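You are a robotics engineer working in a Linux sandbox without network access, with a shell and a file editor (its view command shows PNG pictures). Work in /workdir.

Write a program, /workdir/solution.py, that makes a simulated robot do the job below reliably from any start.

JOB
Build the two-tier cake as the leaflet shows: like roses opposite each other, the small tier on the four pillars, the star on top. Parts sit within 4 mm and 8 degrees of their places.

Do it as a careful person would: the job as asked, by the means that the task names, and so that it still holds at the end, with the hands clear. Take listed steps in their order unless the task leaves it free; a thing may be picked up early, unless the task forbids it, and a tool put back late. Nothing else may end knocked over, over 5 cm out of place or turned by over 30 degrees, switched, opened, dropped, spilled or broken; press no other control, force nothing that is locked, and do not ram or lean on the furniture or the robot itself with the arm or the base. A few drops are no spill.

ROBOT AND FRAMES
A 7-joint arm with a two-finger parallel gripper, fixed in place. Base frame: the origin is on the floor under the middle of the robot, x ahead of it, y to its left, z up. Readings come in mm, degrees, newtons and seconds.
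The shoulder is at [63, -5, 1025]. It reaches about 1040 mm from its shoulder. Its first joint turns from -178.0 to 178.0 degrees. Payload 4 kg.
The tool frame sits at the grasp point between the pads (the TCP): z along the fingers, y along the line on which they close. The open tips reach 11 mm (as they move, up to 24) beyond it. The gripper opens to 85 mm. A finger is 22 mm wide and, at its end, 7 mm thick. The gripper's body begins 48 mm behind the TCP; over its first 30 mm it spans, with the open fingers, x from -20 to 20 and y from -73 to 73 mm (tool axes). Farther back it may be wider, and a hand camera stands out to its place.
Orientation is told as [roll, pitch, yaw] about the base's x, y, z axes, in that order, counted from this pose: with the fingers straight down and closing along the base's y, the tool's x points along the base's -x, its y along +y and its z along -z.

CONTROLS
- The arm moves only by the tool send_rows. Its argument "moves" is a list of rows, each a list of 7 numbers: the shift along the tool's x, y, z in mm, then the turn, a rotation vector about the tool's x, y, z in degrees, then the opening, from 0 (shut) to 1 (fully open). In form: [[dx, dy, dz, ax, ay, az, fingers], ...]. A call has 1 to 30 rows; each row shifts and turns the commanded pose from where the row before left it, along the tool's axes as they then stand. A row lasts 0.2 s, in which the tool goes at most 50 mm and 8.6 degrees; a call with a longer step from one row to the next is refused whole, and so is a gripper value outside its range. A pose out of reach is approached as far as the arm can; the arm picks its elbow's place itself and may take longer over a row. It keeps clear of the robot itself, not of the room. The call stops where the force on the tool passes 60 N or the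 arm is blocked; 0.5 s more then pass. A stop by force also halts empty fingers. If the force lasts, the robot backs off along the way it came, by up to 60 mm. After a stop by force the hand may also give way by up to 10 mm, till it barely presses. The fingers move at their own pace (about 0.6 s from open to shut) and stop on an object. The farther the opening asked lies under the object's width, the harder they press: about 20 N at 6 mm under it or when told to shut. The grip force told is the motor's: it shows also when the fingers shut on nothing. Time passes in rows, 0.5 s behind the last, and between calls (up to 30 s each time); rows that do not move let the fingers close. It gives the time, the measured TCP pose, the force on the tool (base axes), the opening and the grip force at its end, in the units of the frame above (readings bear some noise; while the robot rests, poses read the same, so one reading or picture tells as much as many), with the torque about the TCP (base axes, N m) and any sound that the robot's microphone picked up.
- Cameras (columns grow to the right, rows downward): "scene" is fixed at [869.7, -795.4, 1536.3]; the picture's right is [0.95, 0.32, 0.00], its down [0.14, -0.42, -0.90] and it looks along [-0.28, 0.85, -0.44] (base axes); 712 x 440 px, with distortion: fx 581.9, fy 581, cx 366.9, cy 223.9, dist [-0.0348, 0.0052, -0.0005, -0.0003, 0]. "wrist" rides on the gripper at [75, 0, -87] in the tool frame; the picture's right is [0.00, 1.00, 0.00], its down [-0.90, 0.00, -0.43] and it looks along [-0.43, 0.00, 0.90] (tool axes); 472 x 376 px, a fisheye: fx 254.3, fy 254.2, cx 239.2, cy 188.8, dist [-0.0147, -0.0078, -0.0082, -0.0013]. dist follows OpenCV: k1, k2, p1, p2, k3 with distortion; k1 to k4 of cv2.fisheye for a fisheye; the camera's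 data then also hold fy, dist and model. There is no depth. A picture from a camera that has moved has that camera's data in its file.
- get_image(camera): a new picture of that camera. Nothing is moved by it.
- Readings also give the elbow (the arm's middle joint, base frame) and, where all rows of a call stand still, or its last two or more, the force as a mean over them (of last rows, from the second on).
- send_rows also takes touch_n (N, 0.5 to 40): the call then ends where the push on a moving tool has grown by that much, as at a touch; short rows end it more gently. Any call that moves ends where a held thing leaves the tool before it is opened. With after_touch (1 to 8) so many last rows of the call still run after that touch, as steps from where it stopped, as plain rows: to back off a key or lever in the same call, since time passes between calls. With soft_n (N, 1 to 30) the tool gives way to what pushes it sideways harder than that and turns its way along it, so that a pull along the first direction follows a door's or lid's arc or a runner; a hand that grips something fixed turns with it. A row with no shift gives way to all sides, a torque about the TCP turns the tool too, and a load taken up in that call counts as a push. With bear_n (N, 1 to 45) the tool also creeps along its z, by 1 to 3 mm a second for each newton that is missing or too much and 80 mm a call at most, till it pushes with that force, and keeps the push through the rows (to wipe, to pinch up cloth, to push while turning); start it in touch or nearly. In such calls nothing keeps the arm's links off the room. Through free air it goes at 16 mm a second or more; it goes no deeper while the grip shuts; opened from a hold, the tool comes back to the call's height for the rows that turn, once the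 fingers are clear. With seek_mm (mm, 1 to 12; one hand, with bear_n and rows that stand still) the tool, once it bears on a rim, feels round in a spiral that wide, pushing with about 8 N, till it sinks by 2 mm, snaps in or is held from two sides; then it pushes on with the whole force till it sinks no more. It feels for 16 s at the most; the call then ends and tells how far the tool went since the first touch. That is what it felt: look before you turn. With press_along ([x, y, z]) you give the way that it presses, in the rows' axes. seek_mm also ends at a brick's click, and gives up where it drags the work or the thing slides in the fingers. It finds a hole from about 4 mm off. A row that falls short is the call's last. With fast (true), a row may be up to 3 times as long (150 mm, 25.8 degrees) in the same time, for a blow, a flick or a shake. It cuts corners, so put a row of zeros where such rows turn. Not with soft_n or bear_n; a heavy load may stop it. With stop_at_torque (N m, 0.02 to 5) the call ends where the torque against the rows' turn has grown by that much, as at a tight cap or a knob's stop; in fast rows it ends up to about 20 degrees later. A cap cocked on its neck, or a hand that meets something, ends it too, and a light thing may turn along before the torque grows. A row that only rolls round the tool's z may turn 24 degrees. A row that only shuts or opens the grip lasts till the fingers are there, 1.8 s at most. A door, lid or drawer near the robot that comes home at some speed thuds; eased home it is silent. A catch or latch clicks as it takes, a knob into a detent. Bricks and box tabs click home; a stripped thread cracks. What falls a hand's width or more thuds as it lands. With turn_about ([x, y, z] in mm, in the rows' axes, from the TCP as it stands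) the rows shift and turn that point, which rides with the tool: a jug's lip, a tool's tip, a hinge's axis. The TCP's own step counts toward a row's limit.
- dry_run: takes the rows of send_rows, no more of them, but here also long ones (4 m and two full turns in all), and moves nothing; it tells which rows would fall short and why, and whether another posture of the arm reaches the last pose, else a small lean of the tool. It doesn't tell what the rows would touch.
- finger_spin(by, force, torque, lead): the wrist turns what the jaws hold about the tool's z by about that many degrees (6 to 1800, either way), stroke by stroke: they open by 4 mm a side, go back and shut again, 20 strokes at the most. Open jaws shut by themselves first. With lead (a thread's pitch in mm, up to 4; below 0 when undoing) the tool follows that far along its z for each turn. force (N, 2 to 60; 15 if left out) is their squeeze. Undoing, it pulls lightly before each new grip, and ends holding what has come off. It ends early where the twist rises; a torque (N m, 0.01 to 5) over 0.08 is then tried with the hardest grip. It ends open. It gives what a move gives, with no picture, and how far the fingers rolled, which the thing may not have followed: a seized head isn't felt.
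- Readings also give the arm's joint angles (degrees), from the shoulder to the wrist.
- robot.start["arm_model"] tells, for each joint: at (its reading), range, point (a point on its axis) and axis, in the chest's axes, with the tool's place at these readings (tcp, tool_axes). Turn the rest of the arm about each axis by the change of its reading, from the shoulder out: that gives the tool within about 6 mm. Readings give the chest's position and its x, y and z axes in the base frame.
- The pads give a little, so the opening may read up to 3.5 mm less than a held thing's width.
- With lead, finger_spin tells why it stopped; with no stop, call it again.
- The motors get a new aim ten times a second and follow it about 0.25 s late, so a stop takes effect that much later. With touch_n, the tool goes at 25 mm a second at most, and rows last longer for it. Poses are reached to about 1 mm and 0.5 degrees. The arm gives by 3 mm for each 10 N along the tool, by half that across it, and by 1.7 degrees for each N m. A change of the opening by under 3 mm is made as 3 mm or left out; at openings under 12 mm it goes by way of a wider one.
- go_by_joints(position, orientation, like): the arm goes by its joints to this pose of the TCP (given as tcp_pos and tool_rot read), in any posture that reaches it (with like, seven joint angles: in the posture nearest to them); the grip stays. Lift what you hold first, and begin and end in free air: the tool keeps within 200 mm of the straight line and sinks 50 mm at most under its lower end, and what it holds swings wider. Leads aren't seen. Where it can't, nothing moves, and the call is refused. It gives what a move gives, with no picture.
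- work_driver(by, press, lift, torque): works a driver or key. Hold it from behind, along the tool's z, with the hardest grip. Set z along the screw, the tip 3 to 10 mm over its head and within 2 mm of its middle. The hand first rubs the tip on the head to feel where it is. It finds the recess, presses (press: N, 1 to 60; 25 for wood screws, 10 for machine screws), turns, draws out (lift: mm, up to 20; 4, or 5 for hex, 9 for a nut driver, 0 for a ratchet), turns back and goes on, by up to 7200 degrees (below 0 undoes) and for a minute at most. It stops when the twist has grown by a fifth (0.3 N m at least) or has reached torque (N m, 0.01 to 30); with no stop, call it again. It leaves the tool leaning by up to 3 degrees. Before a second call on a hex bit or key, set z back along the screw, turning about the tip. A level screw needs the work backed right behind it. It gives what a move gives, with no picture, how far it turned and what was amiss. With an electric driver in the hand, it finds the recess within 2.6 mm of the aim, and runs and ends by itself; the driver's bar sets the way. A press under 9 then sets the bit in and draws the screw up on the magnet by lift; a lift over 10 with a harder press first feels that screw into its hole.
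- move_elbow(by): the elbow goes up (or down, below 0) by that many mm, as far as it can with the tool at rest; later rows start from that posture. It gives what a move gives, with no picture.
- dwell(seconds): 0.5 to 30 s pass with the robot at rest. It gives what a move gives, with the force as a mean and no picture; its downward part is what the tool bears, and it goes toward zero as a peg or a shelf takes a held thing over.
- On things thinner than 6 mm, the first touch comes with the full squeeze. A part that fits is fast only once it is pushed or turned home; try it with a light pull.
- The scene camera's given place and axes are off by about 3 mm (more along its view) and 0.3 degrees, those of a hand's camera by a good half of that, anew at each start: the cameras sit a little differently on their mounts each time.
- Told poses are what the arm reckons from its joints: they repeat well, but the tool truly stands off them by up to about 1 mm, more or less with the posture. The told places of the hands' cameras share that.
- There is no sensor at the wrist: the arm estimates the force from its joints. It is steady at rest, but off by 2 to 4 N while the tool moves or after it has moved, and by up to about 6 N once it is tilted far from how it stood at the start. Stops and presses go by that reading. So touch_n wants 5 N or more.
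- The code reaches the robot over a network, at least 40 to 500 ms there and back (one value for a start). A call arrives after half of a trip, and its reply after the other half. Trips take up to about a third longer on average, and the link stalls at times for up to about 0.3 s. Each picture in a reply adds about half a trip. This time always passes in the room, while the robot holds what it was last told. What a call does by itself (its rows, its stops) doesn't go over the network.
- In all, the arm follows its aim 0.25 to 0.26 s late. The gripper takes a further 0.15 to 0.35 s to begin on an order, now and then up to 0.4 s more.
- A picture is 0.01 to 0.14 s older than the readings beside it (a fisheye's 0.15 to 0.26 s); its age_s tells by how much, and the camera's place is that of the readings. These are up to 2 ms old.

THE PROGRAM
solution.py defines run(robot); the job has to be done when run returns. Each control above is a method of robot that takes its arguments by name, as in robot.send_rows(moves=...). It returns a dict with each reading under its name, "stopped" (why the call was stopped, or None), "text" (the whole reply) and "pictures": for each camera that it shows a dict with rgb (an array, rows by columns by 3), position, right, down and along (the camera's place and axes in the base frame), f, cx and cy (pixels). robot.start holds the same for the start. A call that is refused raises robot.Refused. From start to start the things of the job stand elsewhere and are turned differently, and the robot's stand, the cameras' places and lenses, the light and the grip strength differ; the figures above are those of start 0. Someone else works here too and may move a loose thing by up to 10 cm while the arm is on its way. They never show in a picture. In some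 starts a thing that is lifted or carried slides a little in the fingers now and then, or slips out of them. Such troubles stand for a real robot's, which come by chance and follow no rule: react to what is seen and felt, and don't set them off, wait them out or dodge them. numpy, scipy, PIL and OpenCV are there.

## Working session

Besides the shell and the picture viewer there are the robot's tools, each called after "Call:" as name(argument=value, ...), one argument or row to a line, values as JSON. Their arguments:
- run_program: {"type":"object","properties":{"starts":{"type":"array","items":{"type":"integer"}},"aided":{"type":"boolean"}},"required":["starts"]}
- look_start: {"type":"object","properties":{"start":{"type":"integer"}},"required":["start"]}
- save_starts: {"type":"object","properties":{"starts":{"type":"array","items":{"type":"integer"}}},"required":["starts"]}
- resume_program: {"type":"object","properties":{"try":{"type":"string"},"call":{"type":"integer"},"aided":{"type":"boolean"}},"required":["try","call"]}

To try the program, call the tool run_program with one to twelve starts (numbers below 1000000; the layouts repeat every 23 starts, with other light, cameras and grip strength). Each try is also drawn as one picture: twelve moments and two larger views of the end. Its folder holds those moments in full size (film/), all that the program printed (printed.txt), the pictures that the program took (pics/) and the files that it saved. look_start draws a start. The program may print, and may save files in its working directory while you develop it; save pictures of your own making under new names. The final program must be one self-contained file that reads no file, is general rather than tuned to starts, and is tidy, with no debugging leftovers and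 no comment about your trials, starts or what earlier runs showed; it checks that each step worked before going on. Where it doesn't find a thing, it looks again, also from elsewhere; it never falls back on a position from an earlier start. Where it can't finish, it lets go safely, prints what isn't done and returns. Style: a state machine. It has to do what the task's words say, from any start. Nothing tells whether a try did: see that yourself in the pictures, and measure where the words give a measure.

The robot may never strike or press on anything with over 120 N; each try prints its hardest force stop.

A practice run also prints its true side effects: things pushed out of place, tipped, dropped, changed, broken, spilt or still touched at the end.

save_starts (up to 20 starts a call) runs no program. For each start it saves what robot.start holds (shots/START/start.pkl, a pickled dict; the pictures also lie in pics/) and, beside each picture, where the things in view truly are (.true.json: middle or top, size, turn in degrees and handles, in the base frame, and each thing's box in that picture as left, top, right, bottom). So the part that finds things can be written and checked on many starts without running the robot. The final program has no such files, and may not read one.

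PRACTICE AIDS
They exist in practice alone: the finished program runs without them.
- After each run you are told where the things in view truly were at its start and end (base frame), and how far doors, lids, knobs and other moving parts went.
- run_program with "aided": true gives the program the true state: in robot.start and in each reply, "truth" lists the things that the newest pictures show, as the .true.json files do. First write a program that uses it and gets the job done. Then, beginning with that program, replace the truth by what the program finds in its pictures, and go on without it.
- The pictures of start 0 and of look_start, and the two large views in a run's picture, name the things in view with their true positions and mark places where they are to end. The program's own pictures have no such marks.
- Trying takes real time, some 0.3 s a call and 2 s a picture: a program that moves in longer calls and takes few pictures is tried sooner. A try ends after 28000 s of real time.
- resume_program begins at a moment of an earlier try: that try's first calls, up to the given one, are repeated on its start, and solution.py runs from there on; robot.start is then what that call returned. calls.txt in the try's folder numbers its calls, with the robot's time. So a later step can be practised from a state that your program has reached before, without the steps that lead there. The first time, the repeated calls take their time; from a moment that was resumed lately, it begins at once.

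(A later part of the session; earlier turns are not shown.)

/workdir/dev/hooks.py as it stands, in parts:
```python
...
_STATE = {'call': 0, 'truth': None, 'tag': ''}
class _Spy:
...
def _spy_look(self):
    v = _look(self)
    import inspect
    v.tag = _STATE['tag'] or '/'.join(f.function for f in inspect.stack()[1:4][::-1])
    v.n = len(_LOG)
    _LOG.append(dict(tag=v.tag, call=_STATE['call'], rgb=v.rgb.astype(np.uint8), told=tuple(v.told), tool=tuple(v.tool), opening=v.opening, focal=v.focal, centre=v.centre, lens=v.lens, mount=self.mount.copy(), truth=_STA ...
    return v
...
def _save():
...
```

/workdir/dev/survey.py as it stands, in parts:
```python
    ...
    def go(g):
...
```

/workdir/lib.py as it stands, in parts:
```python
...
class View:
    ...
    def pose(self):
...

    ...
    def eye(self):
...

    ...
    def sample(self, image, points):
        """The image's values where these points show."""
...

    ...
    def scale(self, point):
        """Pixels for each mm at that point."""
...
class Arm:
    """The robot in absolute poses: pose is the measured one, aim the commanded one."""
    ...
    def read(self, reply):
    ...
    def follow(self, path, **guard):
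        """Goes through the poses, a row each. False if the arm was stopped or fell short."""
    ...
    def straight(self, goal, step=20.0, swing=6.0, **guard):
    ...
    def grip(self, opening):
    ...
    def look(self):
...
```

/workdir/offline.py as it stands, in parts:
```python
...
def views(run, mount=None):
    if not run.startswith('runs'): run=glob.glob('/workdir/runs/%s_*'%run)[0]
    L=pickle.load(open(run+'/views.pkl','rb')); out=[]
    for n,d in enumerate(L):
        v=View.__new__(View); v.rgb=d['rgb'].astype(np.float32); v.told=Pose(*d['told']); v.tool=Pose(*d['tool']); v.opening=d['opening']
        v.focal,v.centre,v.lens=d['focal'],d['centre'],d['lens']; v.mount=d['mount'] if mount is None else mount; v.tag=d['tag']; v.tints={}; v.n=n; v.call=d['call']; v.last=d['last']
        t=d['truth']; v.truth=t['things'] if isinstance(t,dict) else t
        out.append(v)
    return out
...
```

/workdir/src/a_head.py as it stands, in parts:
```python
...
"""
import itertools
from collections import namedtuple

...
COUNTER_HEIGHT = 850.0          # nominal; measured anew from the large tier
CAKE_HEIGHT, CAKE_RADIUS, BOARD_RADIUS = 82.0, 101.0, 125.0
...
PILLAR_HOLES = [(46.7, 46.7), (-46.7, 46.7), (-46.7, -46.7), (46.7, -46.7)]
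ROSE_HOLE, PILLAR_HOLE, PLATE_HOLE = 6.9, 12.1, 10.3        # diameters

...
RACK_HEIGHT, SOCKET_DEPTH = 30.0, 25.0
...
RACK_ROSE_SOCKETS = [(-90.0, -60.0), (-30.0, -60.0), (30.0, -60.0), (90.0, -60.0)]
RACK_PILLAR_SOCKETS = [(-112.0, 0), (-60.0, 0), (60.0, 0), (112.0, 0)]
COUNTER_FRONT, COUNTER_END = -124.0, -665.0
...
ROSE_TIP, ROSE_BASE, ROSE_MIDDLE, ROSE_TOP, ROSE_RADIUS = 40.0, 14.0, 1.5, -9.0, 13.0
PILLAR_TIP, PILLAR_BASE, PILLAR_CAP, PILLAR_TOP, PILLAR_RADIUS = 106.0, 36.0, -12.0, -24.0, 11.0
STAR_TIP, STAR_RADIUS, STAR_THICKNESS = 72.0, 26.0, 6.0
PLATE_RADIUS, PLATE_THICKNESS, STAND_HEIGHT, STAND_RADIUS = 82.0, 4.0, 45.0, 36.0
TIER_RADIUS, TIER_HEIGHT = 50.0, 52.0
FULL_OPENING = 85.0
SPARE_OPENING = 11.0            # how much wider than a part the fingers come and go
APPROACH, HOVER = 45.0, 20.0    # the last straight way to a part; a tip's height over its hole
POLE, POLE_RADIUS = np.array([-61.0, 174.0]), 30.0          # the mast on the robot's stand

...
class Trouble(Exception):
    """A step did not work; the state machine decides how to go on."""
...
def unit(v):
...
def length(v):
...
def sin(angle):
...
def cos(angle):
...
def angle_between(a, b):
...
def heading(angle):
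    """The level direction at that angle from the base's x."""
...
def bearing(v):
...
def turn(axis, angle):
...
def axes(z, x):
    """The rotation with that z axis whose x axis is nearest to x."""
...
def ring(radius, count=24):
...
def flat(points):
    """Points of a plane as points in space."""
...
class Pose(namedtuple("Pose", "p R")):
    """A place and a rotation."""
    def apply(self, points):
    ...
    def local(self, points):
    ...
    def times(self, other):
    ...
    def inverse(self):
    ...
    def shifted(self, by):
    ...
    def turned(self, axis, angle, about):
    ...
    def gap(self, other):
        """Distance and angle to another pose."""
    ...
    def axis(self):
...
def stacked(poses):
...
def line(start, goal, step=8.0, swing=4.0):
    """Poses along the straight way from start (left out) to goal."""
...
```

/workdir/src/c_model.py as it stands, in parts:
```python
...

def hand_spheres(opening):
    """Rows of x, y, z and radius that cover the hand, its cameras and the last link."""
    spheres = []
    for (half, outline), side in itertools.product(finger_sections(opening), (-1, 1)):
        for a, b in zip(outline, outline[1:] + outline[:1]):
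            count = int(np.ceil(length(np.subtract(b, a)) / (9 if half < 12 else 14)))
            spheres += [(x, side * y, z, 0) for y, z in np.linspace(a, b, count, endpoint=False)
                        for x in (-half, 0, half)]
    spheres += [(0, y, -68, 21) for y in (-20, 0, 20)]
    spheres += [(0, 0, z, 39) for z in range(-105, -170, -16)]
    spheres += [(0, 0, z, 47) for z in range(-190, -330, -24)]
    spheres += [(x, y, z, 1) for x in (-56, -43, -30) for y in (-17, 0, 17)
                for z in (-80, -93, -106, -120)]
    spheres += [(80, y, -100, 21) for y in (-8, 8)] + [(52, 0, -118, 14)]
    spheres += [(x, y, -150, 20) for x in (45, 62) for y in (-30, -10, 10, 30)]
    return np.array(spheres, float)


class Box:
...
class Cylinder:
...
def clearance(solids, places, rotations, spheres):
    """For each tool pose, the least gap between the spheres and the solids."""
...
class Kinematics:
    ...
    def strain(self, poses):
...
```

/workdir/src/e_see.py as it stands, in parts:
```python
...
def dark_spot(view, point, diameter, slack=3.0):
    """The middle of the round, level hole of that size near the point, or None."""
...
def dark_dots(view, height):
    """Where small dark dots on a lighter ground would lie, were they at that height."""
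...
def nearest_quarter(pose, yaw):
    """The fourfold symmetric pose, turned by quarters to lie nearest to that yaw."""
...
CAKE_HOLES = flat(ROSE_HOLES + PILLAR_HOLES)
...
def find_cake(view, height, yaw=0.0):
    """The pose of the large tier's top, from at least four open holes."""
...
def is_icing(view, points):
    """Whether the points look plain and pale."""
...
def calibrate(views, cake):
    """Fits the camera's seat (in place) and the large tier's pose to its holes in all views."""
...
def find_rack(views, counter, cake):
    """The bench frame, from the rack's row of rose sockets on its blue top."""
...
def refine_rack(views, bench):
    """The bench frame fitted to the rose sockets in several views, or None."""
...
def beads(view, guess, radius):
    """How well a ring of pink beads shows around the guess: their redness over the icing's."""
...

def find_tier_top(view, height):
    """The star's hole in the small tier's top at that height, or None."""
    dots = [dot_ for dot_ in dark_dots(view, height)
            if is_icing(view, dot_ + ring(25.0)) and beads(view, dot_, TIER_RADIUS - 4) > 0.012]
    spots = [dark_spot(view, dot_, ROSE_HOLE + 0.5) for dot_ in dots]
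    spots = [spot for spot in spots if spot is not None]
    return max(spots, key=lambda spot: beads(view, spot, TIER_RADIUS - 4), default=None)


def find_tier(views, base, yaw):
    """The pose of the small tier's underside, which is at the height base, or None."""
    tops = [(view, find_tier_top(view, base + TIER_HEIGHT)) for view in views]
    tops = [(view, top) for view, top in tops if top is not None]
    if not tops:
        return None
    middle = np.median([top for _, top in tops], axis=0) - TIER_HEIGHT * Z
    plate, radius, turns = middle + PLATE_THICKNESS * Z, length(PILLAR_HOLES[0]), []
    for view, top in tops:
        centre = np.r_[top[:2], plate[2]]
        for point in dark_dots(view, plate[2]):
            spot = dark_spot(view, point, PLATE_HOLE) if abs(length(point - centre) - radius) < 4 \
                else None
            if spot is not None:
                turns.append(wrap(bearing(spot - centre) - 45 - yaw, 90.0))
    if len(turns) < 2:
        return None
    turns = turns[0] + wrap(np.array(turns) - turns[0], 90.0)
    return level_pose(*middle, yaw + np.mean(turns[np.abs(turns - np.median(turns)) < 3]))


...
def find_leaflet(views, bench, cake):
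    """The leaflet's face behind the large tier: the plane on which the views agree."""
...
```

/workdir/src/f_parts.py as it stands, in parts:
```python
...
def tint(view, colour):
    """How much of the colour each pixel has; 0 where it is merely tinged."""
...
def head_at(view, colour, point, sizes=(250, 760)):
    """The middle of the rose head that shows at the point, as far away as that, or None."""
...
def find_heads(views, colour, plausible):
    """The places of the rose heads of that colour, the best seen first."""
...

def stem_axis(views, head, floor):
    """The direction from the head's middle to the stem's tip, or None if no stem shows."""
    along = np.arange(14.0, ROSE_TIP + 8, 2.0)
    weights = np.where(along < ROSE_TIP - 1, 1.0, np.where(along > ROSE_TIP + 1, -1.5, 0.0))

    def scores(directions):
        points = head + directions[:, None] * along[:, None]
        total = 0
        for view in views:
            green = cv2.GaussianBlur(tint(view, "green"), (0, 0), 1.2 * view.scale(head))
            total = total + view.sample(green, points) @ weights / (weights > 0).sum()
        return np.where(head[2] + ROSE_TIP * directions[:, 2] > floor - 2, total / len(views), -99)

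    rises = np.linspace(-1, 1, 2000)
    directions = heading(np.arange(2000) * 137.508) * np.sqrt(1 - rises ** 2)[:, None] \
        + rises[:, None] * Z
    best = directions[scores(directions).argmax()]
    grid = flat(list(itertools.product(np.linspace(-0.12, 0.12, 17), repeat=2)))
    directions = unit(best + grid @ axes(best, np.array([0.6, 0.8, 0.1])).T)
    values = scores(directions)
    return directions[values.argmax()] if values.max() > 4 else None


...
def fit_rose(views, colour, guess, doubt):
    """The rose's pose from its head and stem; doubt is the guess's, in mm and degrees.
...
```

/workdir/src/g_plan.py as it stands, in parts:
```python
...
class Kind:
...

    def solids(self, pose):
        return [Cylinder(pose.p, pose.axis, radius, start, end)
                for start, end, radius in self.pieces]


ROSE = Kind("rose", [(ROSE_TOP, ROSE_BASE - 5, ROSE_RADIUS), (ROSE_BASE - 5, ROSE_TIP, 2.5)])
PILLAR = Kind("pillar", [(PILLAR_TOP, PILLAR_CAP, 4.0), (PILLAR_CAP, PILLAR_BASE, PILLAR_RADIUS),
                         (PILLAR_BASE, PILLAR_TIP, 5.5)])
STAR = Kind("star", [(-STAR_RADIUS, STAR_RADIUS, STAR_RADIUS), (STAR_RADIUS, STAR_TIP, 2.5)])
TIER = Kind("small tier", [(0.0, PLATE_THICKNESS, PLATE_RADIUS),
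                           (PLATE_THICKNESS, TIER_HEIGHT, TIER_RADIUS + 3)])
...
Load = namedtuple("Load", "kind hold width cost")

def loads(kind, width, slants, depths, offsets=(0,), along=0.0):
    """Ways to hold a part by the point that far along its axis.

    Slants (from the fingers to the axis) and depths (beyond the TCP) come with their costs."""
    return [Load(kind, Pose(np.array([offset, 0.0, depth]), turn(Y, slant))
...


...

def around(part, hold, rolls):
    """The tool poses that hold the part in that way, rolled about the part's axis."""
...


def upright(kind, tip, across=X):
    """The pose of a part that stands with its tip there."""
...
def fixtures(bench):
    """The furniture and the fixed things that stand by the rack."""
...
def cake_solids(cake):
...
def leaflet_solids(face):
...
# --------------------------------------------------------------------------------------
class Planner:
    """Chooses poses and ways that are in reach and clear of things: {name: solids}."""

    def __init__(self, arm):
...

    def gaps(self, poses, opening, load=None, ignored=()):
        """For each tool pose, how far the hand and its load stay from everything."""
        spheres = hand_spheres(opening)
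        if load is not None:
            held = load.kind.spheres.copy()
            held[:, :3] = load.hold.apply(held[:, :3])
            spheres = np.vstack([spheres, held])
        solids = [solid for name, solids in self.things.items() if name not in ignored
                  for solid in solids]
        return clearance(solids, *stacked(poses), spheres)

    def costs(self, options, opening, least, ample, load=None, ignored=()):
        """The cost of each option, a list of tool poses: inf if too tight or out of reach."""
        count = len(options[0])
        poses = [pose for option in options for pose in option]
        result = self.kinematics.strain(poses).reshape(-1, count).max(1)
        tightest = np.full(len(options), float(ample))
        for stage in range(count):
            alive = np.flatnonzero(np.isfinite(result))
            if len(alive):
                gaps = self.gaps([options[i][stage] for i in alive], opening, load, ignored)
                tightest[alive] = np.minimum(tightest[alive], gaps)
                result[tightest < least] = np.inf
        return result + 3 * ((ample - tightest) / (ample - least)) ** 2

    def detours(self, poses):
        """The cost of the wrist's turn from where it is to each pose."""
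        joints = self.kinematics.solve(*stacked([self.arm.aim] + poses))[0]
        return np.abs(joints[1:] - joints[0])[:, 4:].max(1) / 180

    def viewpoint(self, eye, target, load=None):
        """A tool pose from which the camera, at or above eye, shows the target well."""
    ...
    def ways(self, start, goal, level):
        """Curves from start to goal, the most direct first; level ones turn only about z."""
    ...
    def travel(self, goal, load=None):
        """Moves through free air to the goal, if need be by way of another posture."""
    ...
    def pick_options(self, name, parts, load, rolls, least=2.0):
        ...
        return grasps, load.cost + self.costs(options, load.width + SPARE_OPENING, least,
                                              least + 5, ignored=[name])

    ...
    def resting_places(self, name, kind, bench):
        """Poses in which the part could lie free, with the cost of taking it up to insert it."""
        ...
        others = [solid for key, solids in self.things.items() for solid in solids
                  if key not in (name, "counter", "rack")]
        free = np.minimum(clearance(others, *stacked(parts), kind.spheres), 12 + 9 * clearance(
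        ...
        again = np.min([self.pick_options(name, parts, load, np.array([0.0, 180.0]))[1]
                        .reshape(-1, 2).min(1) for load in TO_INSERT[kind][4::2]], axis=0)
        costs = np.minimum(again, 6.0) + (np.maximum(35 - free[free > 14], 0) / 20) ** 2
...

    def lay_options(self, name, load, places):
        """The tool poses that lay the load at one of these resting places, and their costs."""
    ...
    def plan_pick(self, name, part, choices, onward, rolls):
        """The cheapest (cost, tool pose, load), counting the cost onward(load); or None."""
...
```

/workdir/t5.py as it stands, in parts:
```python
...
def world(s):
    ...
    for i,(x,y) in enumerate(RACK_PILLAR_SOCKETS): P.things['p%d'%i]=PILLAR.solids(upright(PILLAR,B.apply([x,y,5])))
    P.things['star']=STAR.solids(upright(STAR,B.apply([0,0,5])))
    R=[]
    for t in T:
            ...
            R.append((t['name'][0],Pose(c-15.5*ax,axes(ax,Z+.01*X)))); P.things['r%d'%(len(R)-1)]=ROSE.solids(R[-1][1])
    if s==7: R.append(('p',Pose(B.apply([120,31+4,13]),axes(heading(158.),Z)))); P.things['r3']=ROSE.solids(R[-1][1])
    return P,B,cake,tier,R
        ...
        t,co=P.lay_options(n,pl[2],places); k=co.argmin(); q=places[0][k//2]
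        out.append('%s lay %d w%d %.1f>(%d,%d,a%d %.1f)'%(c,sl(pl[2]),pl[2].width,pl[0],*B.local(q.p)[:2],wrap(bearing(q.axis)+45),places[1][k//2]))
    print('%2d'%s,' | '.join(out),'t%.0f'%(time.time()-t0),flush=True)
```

```bash
cd /workdir && python3 - <<'E'
s=open('src/g_plan.py').read()
a=s.index('def loads('); b=s.index('def around(')
s=s[:a]+'''def loads(kind, width, slants, depths, offsets=(0,), along=0.0, skew=0.0):
    """Ways to hold a part by the point that far along its axis, skew to the pads by that angle.

    Slants (from the fingers to the axis) and depths (beyond the TCP) come with their costs."""
    return [Load(kind, Pose(np.array([offset, 0.0, depth]), turn(Z, skew) @ turn(Y, slant))
                 .times(Pose(-along * Z, np.eye(3))), width,
                 slants[slant] + depths[depth] + abs(offset) / 10)
            for slant, depth, offset in itertools.product(slants, depths, offsets)]


# For inserting, a part is held so that the wrist camera sees its tip. Any hold will do for
# laying it down somewhere better: by the head's sides, by the stem, or by the head's ends.
ANY_SLANT = {side * slant: abs(slant - 90) / 60 for side in (-1, 1) for slant in range(30, 166, 15)}
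STEEP_SLANT = {side * slant: abs(slant - 90) / 30 for side in (-1, 1) for slant in (72, 90, 108)}
TO_INSERT = {
    ROSE: loads(ROSE, 26.0, {20: 0.0, 28: 0.1, 12: 0.3, 36: 0.7}, {15: 0.0, 19: 0.2}, (0, -3)),
    PILLAR: loads(PILLAR, 22.0, {0: 0.0, 12: 0.5}, {0: 0.0, 8: 0.5}),
    STAR: loads(STAR, STAR_THICKNESS, {20: 0.0, 28: 0.4}, {16: 0.0}),
}
TO_LAY = {
    ROSE: loads(ROSE, 26.0, ANY_SLANT, {17: 0.0, 20: 0.2, 23: 1.0})
    + loads(ROSE, 5.0, ANY_SLANT, {19: 2.0, 22: 2.3}, along=26.0)
    + [load for skew, depth in ((25, 19), (45, 19), (68, 28), (90, 28)) for side in (-1, 1)
       for load in loads(ROSE, 27.0, STEEP_SLANT, {depth: 1.5 + skew / 45}, (0, -5, 5),
                         skew=side * skew)],
}


'''+s[b:]
a=s.index('    def gaps(self'); b=s.index('    def detours(')
s=s[:a]+'''    def gaps(self, poses, opening, load=None, ignored=()):
        """For each tool pose, how far the hand and its load stay from everything."""
        spheres = hand_spheres(opening)
        if load is not None:
            held = load.kind.spheres.copy()
            held[:, :3] = load.hold.apply(held[:, :3])
            spheres = np.vstack([spheres, held])
        solids = [solid for name, solids in self.things.items() if name not in ignored
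                  for solid in solids]
        return clearance(solids, *stacked(poses), spheres)

    def costs(self, options, opening, least, ample, load=None, ignored=()):
        """The cost of each option, a list of tool poses: inf if too tight or out of reach."""
        count = len(options[0])
        poses = [pose for option in options for pose in option]
        result = self.kinematics.strain(poses).reshape(-1, count).max(1)
        tightness = np.zeros(len(options))
        loose = [name for name in self.things if name not in FIRM]
        for (left_out, enough), stage in itertools.product(
                ((loose, least + 3), ([*FIRM, *ignored], ample)), range(count)):
            alive = np.flatnonzero(np.isfinite(result))
            if len(alive):
                gaps = self.gaps([options[i][stage] for i in alive], opening, load, left_out)
                tightness[alive] = np.maximum(tightness[alive], (enough - gaps) / (enough - least))
                result[tightness > 1] = np.inf
        return result + 3 * tightness ** 2

'''+s[b:]
s=s.replace('''class Planner:
''','''FIRM = ("counter", "rack")      # things that a light touch does no harm


class Planner:
''')
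s=s.replace("least + 5, ignored=[name])","least + 10, ignored=[name])")
s=s.replace("for load in TO_INSERT[kind][4::2]]","for load in TO_INSERT[kind]]")
s=s.replace('''if key not in (name, "counter", "rack")]''','''if key not in (name, *FIRM)]''')
s=s.replace('''    def solids(self, pose):
        return [Cylinder(pose.p, pose.axis, radius, start, end)
                for start, end, radius in self.pieces]
''','''    def solids(self, pose):
        if self is STAR:
            return [Box(pose, (-STAR_RADIUS, STAR_RADIUS), (-6, 6), (-STAR_RADIUS - 3, STAR_TIP))]
        return [Cylinder(pose.p, pose.axis, radius, start, end)
                for start, end, radius in self.pieces]
''')
open('src/g_plan.py','w').write(s)
s=open('src/c_model.py').read()
s=s.replace('def hand_spheres(opening):','@functools.lru_cache(maxsize=64)\ndef hand_spheres(opening):')
open('src/c_model.py','w').write(s)
s=open('src/a_head.py').read()
s=s.replace('import itertools\n','import functools\nimport itertools\n')
open('src/a_head.py','w').write(s)
s=open('t5.py').read()
s=s.replace("heading(158.)","heading(113.)").replace("upright(STAR,B.apply([0,0,5]))","upright(STAR,B.apply([0,0,5]),B.R[:,0])")
s=s.replace("'%s lay %d w%d %.1f>(%d,%d,a%d %.1f)'%(c,sl(pl[2]),pl[2].width,","'%s lay %d/%d w%d %.1f>(%d,%d,a%d %.1f)'%(c,angle_between(pl[2].hold.axis,Z),np.degrees(np.arcsin(pl[2].hold.axis[1])).round(),pl[2].width,")
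open('t5.py','w').write(s)
E
./mk.sh dev/hooks.py dev/survey.py; export OMP_NUM_THREADS=1; (python3 t5.py 0 1 2 3 4 5 6 7 8 9 10 11 > /tmp/o1 &  python3 t5.py 12 13 14 15 16 17 18 19 20 21 22 > /tmp/o2; wait); cat /tmp/o1 /tmp/o2
```

```text
 0 p lay 72/62 w27 5.5>(0,170,a22 1.2) | p lay 59/0 w26 1.9>(110,130,a0 0.8) | y lay 89/0 w26 2.9>(-75,-52,a112 1.4) | y direct 20 0.7 t9
 1 p lay 89/0 w26 1.3>(55,130,a0 1.2) | p lay 89/0 w26 1.3>(0,170,a22 1.2) | y lay 89/-68 w27 4.4>(-50,-52,a157 1.2) | y direct 28 1.6 t8
 2 p lay 89/0 w26 0.9>(55,90,a0 0.7) | p direct 36 3.4 | y lay 89/-68 w27 4.8>(-75,-51,a157 1.1) | y lay 75/0 w26 2.1>(55,90,a0 1.4) t7
 3 p lay 105/0 w26 4.3>(110,130,a-22 1.3) | p lay 89/-68 w27 4.5>(-75,-51,a157 1.2) | y lay 89/0 w26 1.3>(-55,90,a-22 0.9) | y lay 89/0 w26 0.8>(110,130,a0 0.6) t12
 4 p lay 89/0 w26 1.7>(0,130,a-22 1.3) | p lay 108/-62 w27 5.5>(-75,-52,a157 1.5) | y lay 89/0 w26 2.6>(-110,170,a157 1.7) | y direct 20 1.0 t11
 5 p lay 89/0 w26 0.9>(55,90,a-22 0.7) | p lay 59/0 w26 1.8>(0,90,a-22 0.7) | y lay 89/0 w5 3.4>(-110,130,a-180 1.2) | y lay 89/0 w26 1.0>(55,170,a22 0.8) t9
 6 p lay 75/0 w26 1.6>(55,90,a0 0.8) | p lay 89/0 w26 2.7>(-75,-52,a112 1.4) | y lay 75/0 w26 1.9>(-75,-52,a135 1.3) | y lay 89/0 w26 3.0>(-75,-52,a112 1.4) t9
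 7 p lay 89/68 w27 4.5>(55,90,a0 0.7) | y lay 89/0 w26 0.9>(55,90,a0 0.7) | y lay 75/0 w26 1.0>(0,90,a-22 0.7) | p lay 105/0 w5 7.6>(0,90,a0 1.3) t9
 8 p direct 20 0.6 | p lay 59/0 w26 2.4>(110,170,a0 0.6) | y lay 75/0 w26 1.6>(110,170,a0 0.6) | y lay 89/0 w26 0.8>(55,90,a-22 0.6) t6
 9 p lay 89/0 w26 1.1>(110,170,a0 0.6) | p lay 89/0 w26 1.1>(110,170,a0 0.6) | y lay 89/0 w26 0.9>(0,90,a-22 0.7) | y lay 89/0 w26 0.9>(110,130,a0 0.6) t8
10 p lay 89/0 w26 1.0>(55,90,a0 0.9) | p lay 75/0 w26 1.5>(55,90,a0 0.9) | y lay 89/0 w26 0.8>(110,130,a0 0.6) | y direct 20 2.4 t6
11 p lay 105/0 w5 4.2>(110,170,a0 0.6) | p lay 89/0 w26 0.8>(110,170,a0 0.6) | y direct 20 0.7 | y lay 89/0 w26 0.8>(110,170,a0 0.6) t7
12 p lay 105/0 w5 5.7>(0,90,a-22 0.9) | p lay 108/62 w27 8.5>(0,90,a-22 0.9) | y lay 89/45 w27 3.8>(0,90,a-22 0.9) | y lay 89/0 w26 1.3>(0,90,a-22 0.9) t12
13 p lay 89/0 w26 0.7>(55,90,a0 0.6) | p lay 89/68 w27 4.4>(55,90,a0 1.0) | y lay 89/68 w27 4.9>(55,90,a0 1.0) | y direct 20 0.7 t9
14 p lay 105/0 w26 1.8>(55,90,a0 1.0) | p lay 89/0 w26 1.2>(55,170,a22 0.7) | y lay 89/0 w26 1.4>(55,170,a22 0.7) | y lay 89/68 w27 4.3>(55,170,a22 0.7) t11
15 p lay 89/90 w27 5.2>(0,90,a0 1.3) | p lay 89/0 w26 0.8>(110,130,a0 0.6) | y lay 89/0 w26 1.4>(0,130,a0 1.2) | y lay 89/0 w26 1.4>(0,90,a0 1.3) t11
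16 p lay 89/0 w26 1.0>(55,90,a-22 0.7) | p lay 89/0 w26 2.2>(55,90,a-22 0.7) | y lay 89/68 w27 4.6>(55,90,a-22 0.7) t7
17 p lay 89/-68 w27 4.5>(-75,-51,a157 1.1) | p lay 89/0 w26 1.8>(55,130,a22 1.4) | y lay 89/0 w5 4.1>(-110,170,a157 1.4) | y lay 75/0 w26 1.2>(55,170,a22 0.6) t11
18 p lay 89/0 w26 1.7>(0,130,a22 1.3) | p lay 89/0 w26 1.7>(-110,130,a157 1.5) | y lay 89/0 w5 5.1>(55,130,a-22 1.8) | y lay 59/0 w26 1.9>(-50,-52,a135 1.1) t11
19 p lay 75/0 w26 2.0>(-55,129,a-22 1.3) | p lay 105/0 w26 1.8>(-55,129,a-22 1.3) | y lay 89/0 w26 0.9>(110,170,a0 0.6) | y lay 89/0 w26 1.5>(-55,129,a-22 1.3) t9
20 p lay 89/0 w26 0.8>(55,130,a0 0.6) | p lay 89/0 w26 0.8>(0,90,a-22 0.7) | y lay 89/-68 w27 5.1>(-50,-52,a157 1.2) | y lay 89/0 w26 1.3>(0,90,a-22 1.2) t9
21 p lay 59/0 w26 2.0>(55,170,a22 0.6) | p lay 89/0 w26 2.5>(-75,-52,a112 1.4) | y lay 89/-68 w27 4.3>(-99,-51,a135 1.1) | y lay 89/-68 w27 5.2>(75,-51,a22 1.5) t11
22 p lay 89/0 w26 1.7>(0,90,a0 1.2) | p lay 59/0 w26 1.8>(55,170,a22 0.7) | y lay 75/0 w26 2.0>(55,90,a0 1.3) | y lay 45/0 w26 4.7>(110,170,a0 0.6) t12
```

```bash
cd /workdir && python3 - <<'E'
s=open('src/f_parts.py').read()
s=s.replace('''def stem_axis(views, head, floor):
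    """The direction from the head's middle to the stem's tip, or None if no stem shows."""''','''def stem_axis(views, head, allowed):
    """The allowed direction from the head's middle to the stem's tip; None if no stem shows."""''')
s=s.replace('''        return np.where(head[2] + ROSE_TIP * directions[:, 2] > floor - 2, total / len(views), -99)''','''        return np.where(allowed(directions), total / len(views), -99)''')
s=s.replace('''    along = np.arange(14.0, ROSE_TIP + 8, 2.0)
    weights = np.where(along < ROSE_TIP - 1, 1.0, np.where(along > ROSE_TIP + 1, -1.5, 0.0))
''','''    along = np.arange(14.0, ROSE_TIP + 8, 2.0)
    weights = np.where(along < ROSE_TIP - 3, 1.0, np.where(along > ROSE_TIP + 1, -1.5, 0.0))
    greens = [cv2.GaussianBlur(tint(view, "green"), (0, 0), 1.2 * view.scale(head))
              for view in views]
''')
s=s.replace('''        total = 0
        for view in views:
            green = cv2.GaussianBlur(tint(view, "green"), (0, 0), 1.2 * view.scale(head))
            total = total + view.sample(green, points) @ weights / (weights > 0).sum()
''','''        total = sum(view.sample(green, points) @ weights / (weights > 0).sum()
                    for view, green in zip(views, greens))
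''')
s+='''

def along_axis(point, axis):
    """A pose with that origin and z axis, its x axis as high as can be."""
    return Pose(point, axes(axis, Z + 0.01 * X))


def lying_rose(views, colour, head, floor):
    """The pose of the rose with that head, or None if its stem does not show."""
    axis = stem_axis(views, head, lambda ways: head[2] + ROSE_TIP * ways[:, 2] > floor - 2)
    if axis is None:
        return None
    rose, tips = fit_rose(views, colour, along_axis(head, axis), np.array([20, 20, 20, 30, 30]))
    return along_axis(rose.p, rose.axis) if tips else None


def held_rose(view, colour, guess):
    """The pose of the rose in the hand, or None if its tip does not show."""
    head = head_at(view, colour, guess.p)
    if head is None:
        return None
    axis = stem_axis([view], head, lambda ways: angle_between(ways, guess.axis) < 35)
    if axis is None:
        return None
    start = Pose(guess.p, axes(axis, guess.R[:, 0]))
    rose, tips = fit_rose([view], colour, start, np.array([2, 2, 2, 15, 15]))
    return rose if tips else None
'''
open('src/f_parts.py','w').write(s)

s=open('src/g_plan.py').read()
s+='''
    def plan_tier(self, tier, seat):
        """(tool pose, load, the tier's pose on the pillars) for the best pinch of the plate.

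        The hand is pitched to keep its knuckles off the counter, so the closing fingers tip the
        plate about the stand's far edge."""
        plans, picks, puts = [], [], []
        for side, spoke, offset, skew, quarter in itertools.product(
                (-1, 1), range(4), (0, -12, 12), range(-45, 46, 15), range(4)):
            rim = heading(90.0 * spoke + offset)
            forward = -heading(90.0 * spoke + offset + skew)
            tips = (TIER_RADIUS + 9 + abs(skew) / 9) * rim + PLATE_THICKNESS / 2 * Z
            hand = Pose(tips - 24 * forward, axes(forward, side * np.cross(Z, forward)))
            way = tier.R @ forward
            grasp = tier.turned(np.cross(Z, way), TIER_PITCH, tier.p + STAND_RADIUS * way).times(hand)
            goal = Pose(seat.p, seat.R @ turn(Z, 90.0 * quarter))
            put = goal.times(hand)
            plans.append((grasp, Load(TIER, hand.inverse(), PLATE_THICKNESS,
                                      (skew / 25) ** 2 + abs(offset) / 40), goal))
            picks.append([grasp, grasp.shifted(-APPROACH * way), grasp.shifted(-APPROACH * way + 60 * Z),
                          tier.times(hand).shifted(120 * Z)])
            puts.append([put, put.shifted(-40 * put.axis), put.shifted(45 * Z)])
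        costs = np.repeat(self.costs(picks[::4], TIER_OPENING, 2.5, 8, ignored=["small tier"]), 4)
        costs += self.costs(puts, TIER_RELEASE, 2.0, 7)
        costs += [load.cost + grasp.gap(goal.times(load.hold.inverse()))[1] / 90
                  for grasp, load, goal in plans]
        return [plans[i] for i in np.argsort(costs) if np.isfinite(costs[i])]
'''
open('src/g_plan.py','w').write(s)
s=open('src/a_head.py').read()
s=s.replace('''POLE, POLE_RADIUS''','''TIER_PITCH, TIER_OPENING, TIER_RELEASE = 9.0, 42.0, 14.0
POLE, POLE_RADIUS''',1)
s=s.replace("import functools\n","import enum\nimport functools\n")
open('src/a_head.py','w').write(s)
E
cat > src/h_job.py <<'E'


# --------------------------------------------------------------------------------------
# The job
# --------------------------------------------------------------------------------------
State = enum.Enum("State", "SURVEY CHOOSE FIND PICK LAY INSERT FETCH_TIER SET_TIER CHECK "
                           "RECOVER FINISH DONE")
Step = namedtuple("Step", "name kind colour hole")
Part = namedtuple("Part", "kind colour pose")

# The leaflet's steps. Holes count as in CAKE_HOLES; the star's plane holds the yellow roses.
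STEPS = [Step("back pink rose", ROSE, "pink", 1), Step("left yellow rose", ROSE, "yellow", 2),
         Step("right yellow rose", ROSE, "yellow", 0), Step("front pink rose", ROSE, "pink", 3),
         Step("back left pillar", PILLAR, None, 5), Step("back right pillar", PILLAR, None, 4),
         Step("front left pillar", PILLAR, None, 6), Step("front right pillar", PILLAR, None, 7),
         Step("small tier", TIER, None, None), Step("star", STAR, None, None)]
SEATED = {ROSE: ROSE_TIP - ROSE_BASE, PILLAR: PILLAR_TIP - PILLAR_BASE, STAR: 40.0}
PILLAR_HEIGHT = PILLAR_BASE - PILLAR_CAP


class Job:
    def __init__(self, robot):
        self.arm = Arm(robot)
        self.planner = Planner(self.arm)
        self.things = self.planner.things
        self.cake = self.bench = self.tier = None
        self.parts = {}                     # the loose parts by name
        self.names = (f"part {number}" for number in itertools.count())
        self.done, self.tries = [], {}
        self.step = self.target = self.load = self.places = None

    def run(self):
        state = State.SURVEY
        while state is not State.DONE:
            try:
                state = getattr(self, state.name.lower())()
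            except Trouble as trouble:
                print(f"{self.step.name if self.step else 'survey'}: {trouble}")
                state = State.FINISH if state is State.RECOVER else State.RECOVER

    # ---- looking ------------------------------------------------------------------------
    def look_from(self, eye, target):
        """A view of the target from about there, as a list that is empty if there is none."""
        pose = self.planner.viewpoint(eye, target, self.load)
        if pose is None:
            return []
        self.planner.travel(pose, self.load)
        return [self.arm.look()]

    def look_round(self, target, height, radius, count, first=0.0):
        """Views of the target from a circle above it."""
        angles = bearing(self.arm.kinematics.outward(target)) + first + np.arange(count) * 360 / count
        return [view for eye in target + height * Z + radius * heading(angles)
                for view in self.look_from(eye, target)]

    def on_counter(self, point):
        x, y, z = self.bench.local(point)
        return COUNTER_END < x < 440 and COUNTER_FRONT < y < 330 and 2 < z < CAKE_HEIGHT + 40

    def note(self, part):
        """Enters a loose part, in place of an earlier entry for it."""
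        for name, known in list(self.parts.items()):
            if known.kind is part.kind and length(known.pose.p - part.pose.p) < 20:
                self.forget(name)
        name = next(self.names)
        self.parts[name], self.things[name] = part, part.kind.solids(part.pose)
        return name

    def forget(self, name):
        self.parts.pop(name, None)
        self.things.pop(name, None)

    def note_roses(self, views):
        """Enters the loose roses that the views show; returns the names of the well seen ones."""
        seated = [self.hole(step) for step in self.done if step.kind is ROSE]
        sockets = self.bench.apply(flat(RACK_ROSE_SOCKETS) + (RACK_HEIGHT - SOCKET_DEPTH) * Z)
        names = []
        for colour in ("pink", "yellow"):
            for head in find_heads(views, colour, self.on_counter):
                if any(length(head - 12 * Z - hole) < 12 for hole in seated):
                    continue
                pose = lying_rose(views, colour, head, self.bench.p[2])
                for socket in sockets[length(head - ROSE_TIP * Z - sockets) < 7]:
                    pose = upright(ROSE, np.r_[head[:2], socket[2]])
                if pose is not None:
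                    names.append(self.note(Part(ROSE, colour, pose)))
        return names

    def hole(self, step):
        """The mouth of the hole that the step's part goes into."""
        if step.kind is STAR:
            return self.tier.p + TIER_HEIGHT * Z
        return self.cake.apply(CAKE_HOLES[step.hole])

    # ---- states -------------------------------------------------------------------------
    def survey(self):
        """Finds the large tier, calibrates the camera on it and maps the bench."""
        arm, planner = self.arm, self.planner
        self.things["counter"] = [Cylinder(np.zeros(3), Z, 3000, 0, COUNTER_HEIGHT + 160)]
        home, views, cake = planner.home(), [], None
        for angle in (0, 35, -35, 70, -70, 105, -105):
            planner.travel(home.turned(Z, angle, arm.kinematics.shoulder))
            views.append(arm.look())
            cake = find_cake(views[-1], COUNTER_HEIGHT + CAKE_HEIGHT)
            if cake is not None:
                break
        else:
            raise Trouble("the large tier is not in sight")

        outward = arm.kinematics.outward(cake.p)
        for distance, tilt, swing, twist in ((220, 15, 0, 0), (240, 15, 0, 80), (240, 15, 0, -80),
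                                             (230, 42, 0, 0), (250, 35, -60, -50), (250, 35, 60, 50)):
            way = turn(Z, swing) @ outward
            rotation = axes(-Z * cos(tilt) + way * sin(tilt), way) @ turn(Z, twist)
            sight = unit(rotation @ arm.camera.R @ [0, -0.2, 1])
            pose = Pose(cake.p - distance * sight - rotation @ arm.camera.p, rotation)
            if np.isfinite(planner.costs([[pose]], arm.opening, 5, 6)[0]):
                planner.travel(pose)
                views.append(arm.look())
        cake, misfit = calibrate(views, cake)
        if misfit > 1.5:
            raise Trouble("the pictures of the large tier disagree")

        counter = cake.p[2] - CAKE_HEIGHT
        bench = find_rack(views, counter, cake)
        for angle in (-35, -55, 35, 55):
            if bench is None:
                spot = Pose(cake.p, np.eye(3)).turned(Z, angle, arm.kinematics.shoulder).p
                views += self.look_from(spot + 280 * Z, spot)
                bench = find_rack(views, counter, cake)
        if bench is None:
            raise Trouble("the rack is not in sight")
        self.bench, self.cake = bench, nearest_quarter(cake, bench.yaw)
        leaflet = find_leaflet(views, bench, cake)
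        if leaflet is None:
            raise Trouble("the leaflet is not in sight")
        self.things.update(fixtures(bench), cake=cake_solids(cake), leaflet=leaflet_solids(leaflet))
        self.things["rack's load"] = [Box(bench, (-130, 130), (-20, 20), (0, 140))]

        for x, y in ((-90, -70), (100, -70), (100, 130), (-90, 130)):
            views += self.look_from(bench.apply([x, y, 310]), bench.apply([x, 0.8 * y, 0]))
        self.bench = bench = refine_rack(views, bench) or bench
        self.things.update(fixtures(bench))
        del self.things["rack's load"]
        floor = (RACK_HEIGHT - SOCKET_DEPTH) * Z
        for socket in flat(RACK_PILLAR_SOCKETS):
            self.note(Part(PILLAR, None, upright(PILLAR, bench.apply(socket + floor))))
        self.note(Part(STAR, None, upright(STAR, bench.apply(floor), bench.R[:, 0])))
        self.note_roses(views[-4:])
        self.tier = find_tier(views, counter + STAND_HEIGHT, bench.yaw, cake)
        if self.tier is not None:
            self.things["small tier"] = TIER.solids(self.tier)
        return State.CHOOSE

    def choose(self):
        """Takes up the leaflet's next step."""
        self.step = next((step for step in STEPS if step not in self.done), None)
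        if self.step is None:
            return State.FINISH
        self.tries[self.step] = self.tries.get(self.step, 0) + 1
        if self.tries[self.step] > 6:
            return State.FINISH
        return State.FETCH_TIER if self.step.kind is TIER else State.FIND

    def candidates(self):
        names = [name for name, part in self.parts.items()
                 if (part.kind, part.colour) == (self.step.kind, self.step.colour)]
        return sorted(names, key=lambda name: (name != self.target,
                                               length(self.parts[name].pose.p - self.cake.p)))

    def find(self):
        """Measures the pose of a part for the present step."""
        self.arm.grip(FULL_OPENING)
        if self.step.kind is not ROSE:
            self.target = self.candidates()[0]
            self.look_round(self.parts[self.target].pose.p, 190, 80, 3)
            return State.PICK
        if not self.candidates():
            self.note_roses([view for x, y in itertools.product((-120, 20, 150), (-80, 50, 180))
                             for view in self.look_from(self.bench.apply([x, y, 290]),
                                                        self.bench.apply([x, y, 0]))])
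        if not self.candidates():
            raise Trouble("no such part is in sight")
        name = self.candidates()[0]
        place = self.parts[name].pose.p
        self.forget(name)
        seen = self.note_roses(self.look_round(place, 230, 80, 3, 60.0 * self.tries[self.step]))
        seen = [name for name in seen if name in self.candidates()
                and length(self.parts[name].pose.p - place) < 40]
        if not seen:
            raise Trouble("the part is not where it was")
        self.target = seen[0]
        return State.PICK

    def pick(self):
        """Takes the part: so that it can be inserted, or else so that it can be laid down."""
        arm, planner, name = self.arm, self.planner, self.target
        kind, colour, pose = self.parts[name]
        rolls = np.array([0.0, 180.0]) if kind is STAR else np.arange(0.0, 360.0, 10.0)
        plan = planner.plan_pick(name, pose, TO_INSERT[kind],
                                 lambda load: self.insert_options(load)[1].min(), rolls)
        self.places = None
        if kind in TO_LAY and (plan is None or plan[0] > 3.5):
            places = planner.resting_places(name, kind, self.bench)
            other = planner.plan_pick(name, pose, TO_LAY[kind], lambda load: planner.lay_options(
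                name, load, places)[1].min(), rolls)
            if other is not None and (plan is None or other[0] < plan[0]):
                plan, self.places = other, places
        if plan is None:
            raise Trouble("the part can not be reached")
        _, grasp, load = plan

        arm.grip(load.width + SPARE_OPENING)
        planner.travel(grasp.shifted(-APPROACH * grasp.axis))
        view = arm.look()
        if kind is ROSE:
            middle = pose.p + ROSE_MIDDLE * pose.axis
            head = head_at(view, colour, middle)
            if head is None or length(head - middle) > 4:
                raise Trouble("the part has moved")
        if not arm.straight(grasp, step=5.0, touch_n=8):
            raise Trouble("the fingers met something")
        arm.grip(0)
        self.load = load
        if abs(arm.opening - load.width) > 5:
            raise Trouble(f"the fingers shut to {arm.opening} mm")
        self.forget(name)
        arm.look()
        arm.straight(grasp.shifted(45 * Z), step=8.0)
        self.check_load()
        arm.look()
        return State.INSERT if self.places is None else State.LAY

    def check_load(self):
        if self.arm.opening < min(self.load.width / 2, self.load.width - 2.5):
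            self.load = None
            raise Trouble("the part has left the fingers")

    def let_go(self):
        """Opens the fingers a little and draws them back."""
        arm, width = self.arm, self.load.width
        arm.grip(width + SPARE_OPENING)
        self.load = None
        arm.look()
        arm.straight(arm.aim.shifted(-APPROACH * arm.aim.axis), step=10.0)

    def lay(self):
        """Lays the part down where it can be taken up better."""
        arm, load = self.arm, self.load
        tools, costs = self.planner.lay_options(self.target, load, self.places)
        tool = tools[costs.argmin()]
        self.planner.travel(tool.shifted(30 * Z), load)
        self.check_load()
        arm.straight(tool, step=5.0, touch_n=6)
        self.let_go()
        self.target = self.note(Part(load.kind, self.step.colour, tool.times(load.hold)))
        return State.CHOOSE

    def insert_options(self, load):
        across = self.cake.R[:, 0] if load.kind is STAR else None
        return self.planner.insert_options(load, self.hole(self.step), SEATED[load.kind] - 4, across)

    def insert(self):
        """Guides the tip into its hole along the line of sight, lowers the part and lets go."""
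        arm, step, kind = self.arm, self.step, self.step.kind
        hole = self.hole(step)
        tools, costs = self.insert_options(self.load)
        tool = tools[(costs + self.planner.detours(tools) / 3).argmin()]
        across = tool.times(self.load.hold).R[:, 0]
        away = unit((hole - tool.apply(arm.camera.p)) * [1, 1, 0])
        self.planner.travel(tool.shifted(HOVER * Z + 6 * away), self.load)
        for _ in range(4):
            self.check_load()
            view = arm.look()
            part = view.tool.times(self.load.hold)
            if kind is ROSE:
                part = held_rose(view, step.colour, part)
            if part is None:
                raise Trouble("the part's tip does not show")
            hole = dark_spot(view, hole, PILLAR_HOLE if kind is PILLAR else ROSE_HOLE, 5.0)
            if hole is None:
                raise Trouble("the hole is not where it was")
            self.load = self.load._replace(hold=view.tool.inverse().times(part))
            tool = upright(kind, hole, across).times(self.load.hold.inverse())
            if angle_between(part.axis, -Z) < 2.5:
                break
            arm.straight(tool.shifted(HOVER * Z + 6 * away), step=8.0, swing=3.0)

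        tip = part.p + kind.tip * part.axis
        sight, mouth = unit(tip - view.eye), arm.aim.shifted(hole - tip)
        path = line(arm.aim, mouth.shifted(-7 * sight), 5.0)
        path += line(path[-1], mouth.shifted(-1 * Z), 2.5)
        entered = arm.follow(path, touch_n=5)
        arm.look()
        entered = entered and arm.straight(mouth.shifted((4 - SEATED[kind]) * Z), step=4.0, touch_n=5)
        arm.look()
        if not entered:
            raise Trouble("the part does not go into its hole")
        self.let_go()
        return State.CHECK

    def check(self):
        """Makes sure that the step's part sits in its place."""
        step = self.step
        if step.kind is not TIER:
            seat = upright(step.kind, self.hole(step) - SEATED[step.kind] * Z, self.cake.R[:, 0])
            self.things[step.name] = step.kind.solids(seat)
        else:
            seat = self.tier
        self.arm.grip(FULL_OPENING)
        views = self.look_round(seat.p, 200, 90, 2, 90.0)
        self.done.append(step)
        return State.CHOOSE

    def fetch_tier(self):
        """Pinches the small tier's plate and lifts it off its stand."""
        arm, planner = self.arm, self.planner
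        arm.grip(FULL_OPENING)
        views = self.look_round(self.tier.p + 25 * Z, 210, 40, 3)
        self.tier = find_tier(views, self.bench.p[2] + STAND_HEIGHT, self.bench.yaw, self.cake)
        if self.tier is None:
            raise Trouble("the small tier is not where it was")
        self.things["small tier"] = TIER.solids(self.tier)
        plans = planner.plan_tier(self.tier, self.cake.shifted(PILLAR_HEIGHT * Z))
        if not plans:
            raise Trouble("the plate can not be reached")
        grasp, load, self.seat = plans[0]
        way = unit(grasp.axis * [1, 1, 0])
        arm.grip(TIER_OPENING)
        planner.travel(grasp.shifted(-APPROACH * way))
        arm.look()
        if not arm.straight(grasp, step=5.0, touch_n=7):
            raise Trouble("the fingers met something")
        arm.look()
        for opening in (32, 22, 13, 0):
            arm.grip(opening)
        self.load = load
        arm.look()
        self.check_load()
        del self.things["small tier"]
        lifted = self.tier.times(load.hold.inverse())
        arm.straight(lifted.shifted(40 * Z), step=4.0, swing=1.5)
        arm.look()
        return State.SET_TIER

    def set_tier(self):
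        """Lowers the plate's holes over the pillars' pegs."""
        arm, load = self.arm, self.load
        tool = self.seat.times(load.hold.inverse())
        self.planner.travel(tool.shifted(35 * Z), load)
        self.check_load()
        arm.look()
        arm.straight(tool.shifted(16 * Z), step=4.0)
        arm.look()
        arm.straight(tool.shifted(1 * Z), step=2.0, touch_n=6)
        arm.look()
        arm.grip(TIER_RELEASE)
        self.load = None
        arm.look()
        arm.straight(arm.aim.shifted(-50 * arm.aim.axis), step=6.0)
        arm.look()
        self.tier = self.seat
        self.things["small tier"] = TIER.solids(self.tier)
        return State.CHECK

    def recover(self):
        if self.load is not None:
            return State.FINISH
        return State.CHOOSE if self.step else State.FINISH

    def finish(self):
        missing = [step.name for step in STEPS if step not in self.done]
        print("Not done: " + ", ".join(missing) if missing else "The cake is built.")
        return State.DONE
E
cat > src/z_run.py <<'E'


def run(robot):
    Job(robot).run()
E
python3 - <<'E'
s=open('/workdir/src/e_see.py').read()
s=s.replace('''def find_tier_top(view, height):
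    """The star's hole in the small tier's top at that height, or None."""
    dots = [dot_ for dot_ in dark_dots(view, height)
            if is_icing(view, dot_ + ring(25.0)) and beads(view, dot_, TIER_RADIUS - 4) > 0.012]
    spots = [dark_spot(view, dot_, ROSE_HOLE + 0.5) for dot_ in dots]
''','''def find_tier_top(view, height, allowed):
    """The star's hole in the small tier's top, at that height and an allowed place, or None."""
    dots = [point for point in dark_dots(view, height) if allowed(point)
            and is_icing(view, point + ring(25.0)) and beads(view, point, TIER_RADIUS - 4) > 0.012]
    spots = [dark_spot(view, point, STAR_HOLE) for point in dots]
''')
s=s.replace('''def find_tier(views, base, yaw):
    """The pose of the small tier's underside, which is at the height base, or None."""
    tops = [(view, find_tier_top(view, base + TIER_HEIGHT)) for view in views]
''','''def find_tier(views, base, yaw, allowed):
    """The pose of the small tier's underside, which is at the height base, or None."""
    tops = [(view, find_tier_top(view, base + TIER_HEIGHT, allowed)) for view in views]
''')
open('/workdir/src/e_see.py','w').write(s)
s=open('/workdir/src/a_head.py').read()
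s=s.replace("ROSE_HOLE, PILLAR_HOLE, PLATE_HOLE = 6.9, 12.1, 10.3        # diameters","ROSE_HOLE, PILLAR_HOLE, PLATE_HOLE, STAR_HOLE = 6.9, 12.1, 10.3, 7.5    # diameters")
open('/workdir/src/a_head.py','w').write(s)
s=open('/workdir/src/h_job.py').read()
s=s.replace("bench.yaw, cake)\n        if self.tier","bench.yaw, self.beside_cake)\n        if self.tier").replace("self.bench.yaw, self.cake)","self.bench.yaw, self.beside_cake)")
s=s.replace('''    def note(self, part):''','''    def beside_cake(self, point):
        return self.on_counter(point) and self.cake.local(point)[0] < -BOARD_RADIUS - 20

    def note(self, part):''')
open('/workdir/src/h_job.py','w').write(s)
E
cat > dev/run.py <<'E'
import time as _time, traceback as _tb
_SKIP = globals().get('_SKIP', ())
def _wrap(name):
    f = getattr(Job, name)
    def g(self):
        t = _time.process_time(); c = _STATE['call']; n = len(_LOG); r = None
        try:
            r = f(self); return r
        finally:
            l = self.load; x = ''
            if l is not None: x = 'hold %s ax %s w %s' % (l.hold.p, l.hold.axis.round(2).tolist(), self.arm.opening)
            if name in ('find',) and self.target in self.parts: p = self.parts[self.target].pose; x = '%s tilt %.0f' % (self.bench.local(p.p), angle_between(p.axis, -Z))
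            _NOTES.append('%s/%s c%d v%d-%d cpu%.0f t%s %s' % (self.step.name if self.step else '', name, c, n, len(_LOG), _time.process_time() - t, (_STATE.get('last') or {}).get('time_s'), x))
    setattr(Job, name, g)
_NOTES = []
for _s in State:
    if hasattr(Job, _s.name.lower()): _wrap(_s.name.lower())
_print = print
def print(*a):
    _NOTES.append('      ' + ' '.join(map(str, a))); _print(*a)
def run(robot):
    job = Job(_Spy(robot)); _STATE['job'] = job
    for s in _SKIP: STEPS.remove([x for x in STEPS if x.name == s][0])
    try: job.run()
    except Exception: print(_tb.format_exc()[-1500:])
    finally:
        _save(); open('notes.txt', 'w').write('\n'.join(_NOTES) + '\n')
        _pk.dump(dict(cake=job.cake and tuple(job.cake), bench=job.bench and tuple(job.bench), tier=job.tier and tuple(job.tier), mount=job.arm.mount), open('job.pkl', 'wb'))
E
python3 - <<'E'
s=open('/workdir/dev/hooks.py').read()
s=s.replace("last=_STATE.get('last')))","last=_STATE.get('last'), hold=(lambda l: l and tuple(l.hold))(getattr(_STATE.get('job'),'load',None)), step=(lambda x: x and x.name)(getattr(_STATE.get('job'),'step',None))))")
open('/workdir/dev/hooks.py','w').write(s)
s=open('/workdir/offline.py').read()
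s=s.replace("v.last=d['last']","v.last=d['last']; v.hold=d.get('hold') and Pose(*d['hold']); v.step=d.get('step')")
open('/workdir/offline.py','w').write(s)
E
./mk.sh dev/hooks.py dev/run.py
```

```text
(no output)
```

Call:
run_program(
  starts=[9],
  aided=true,
)

```text
start 9: the program ran to its end; ended at 105 s after 84 calls; force stops 0; side effects: tc rose1 is still touched; picture: runs/008_start9/film.png
truly, at the start (base frame, mm): large cake tier middle [376.0, 343.0, 891.0], turned -51.0 degrees; small cake tier middle [150.0, 468.0, 921.0], turned -45.0 degrees; cake pillar middle [453.0, 165.0, 920.0], turned -45.0 degrees; pink sugar rose middle [532.0, -60.0, 863.0], turned -69.0 degrees; cake pillar middle [489.0, 129.0, 920.0], turned -45.0 degrees; pink sugar rose middle [612.0, 263.0, 863.0], turned -56.0 degrees; cake pillar middle [576.0, 45.0, 920.0], turned -45.0 degrees; yellow sugar rose middle [531.0, 212.0, 863.0], turned 54.0 degrees; cake pillar middle [611.0, 7.0, 920.0], turned -45.0 degrees; yellow sugar rose middle [685.0, 76.0, 859.0], turned -4.0 degrees; star topper middle [532.0, 84.0, 904.0], turned -45.0 degrees; fountain auger middle [627.0, -80.0, 928.0], turned -45.0 degrees; fountain column middle [691.0, -16.0, 930.0], turned -45.0 degrees; fountain basin middle [774.0, -142.0, 868.0], turned -45.0 degrees
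truly, at the end (base frame, mm): large cake tier middle [376.0, 343.0, 891.0], turned -51.0 degrees; small cake tier middle [150.0, 468.0, 921.0], turned -45.0 degrees; cake pillar middle [453.0, 165.0, 920.0], turned -45.0 degrees; pink sugar rose middle [532.0, -60.0, 863.0], turned -69.0 degrees; cake pillar middle [489.0, 129.0, 920.0], turned -45.0 degrees; pink sugar rose middle [436.0, 394.0, 941.0], turned 156.0 degrees; cake pillar middle [576.0, 45.0, 920.0], turned -45.0 degrees; yellow sugar rose middle [531.0, 212.0, 863.0], turned 54.0 degrees; cake pillar middle [611.0, 7.0, 920.0], turned -45.0 degrees; star topper middle [532.0, 84.0, 904.0], turned -45.0 degrees; cake leaflet middle [575.0, 508.0, 983.0], turned -43.0 degrees
   call 34 stopped None ['mean force: [-0.34, 0.1, -0.91]'] [-0.3, 0.1, -0.9]
   call 44 stopped None ['mean force: [0.62, -0.23, -0.99]'] [0.8, -0.3, -0.9]
   call 49 stopped None ['mean force: [-0.27, -0.04, -0.42]'] [-0.3, -0.2, -0.1]
   call 56 stopped None ['mean force: [-0.28, 0.31, -0.62]'] [-0.3, 0.3, -0.6]
   call 59 stopped None ['mean force: [0.54, 0.91, -0.84]'] [0.6, 0.8, -0.9]
   call 69 stopped None ['mean force: [0.18, 1.26, -0.98]'] [0.5, 1.7, -1.0]
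   call 74 stopped None ['mean force: [-2.78, -0.16, 0.14]'] [-2.7, -0.1, 0.2]
   call 83 stopped stopped in row 6: the force on the tool changed by as much as was asked; the commanded pose now lies on the row's line, as far along as the tool got ["stopped in row 6: the force on the tool changed by as much as was asked; the commanded pose now lies on the row's line, as far along as the tool got"] [1.1, 1.1, 0.1]
back pink rose: the part does not go into its hole
Not done: back pink rose, left yellow rose, right yellow rose, front pink rose, back left pillar, back right pillar, front left pillar, front right pillar, small tier, star
```

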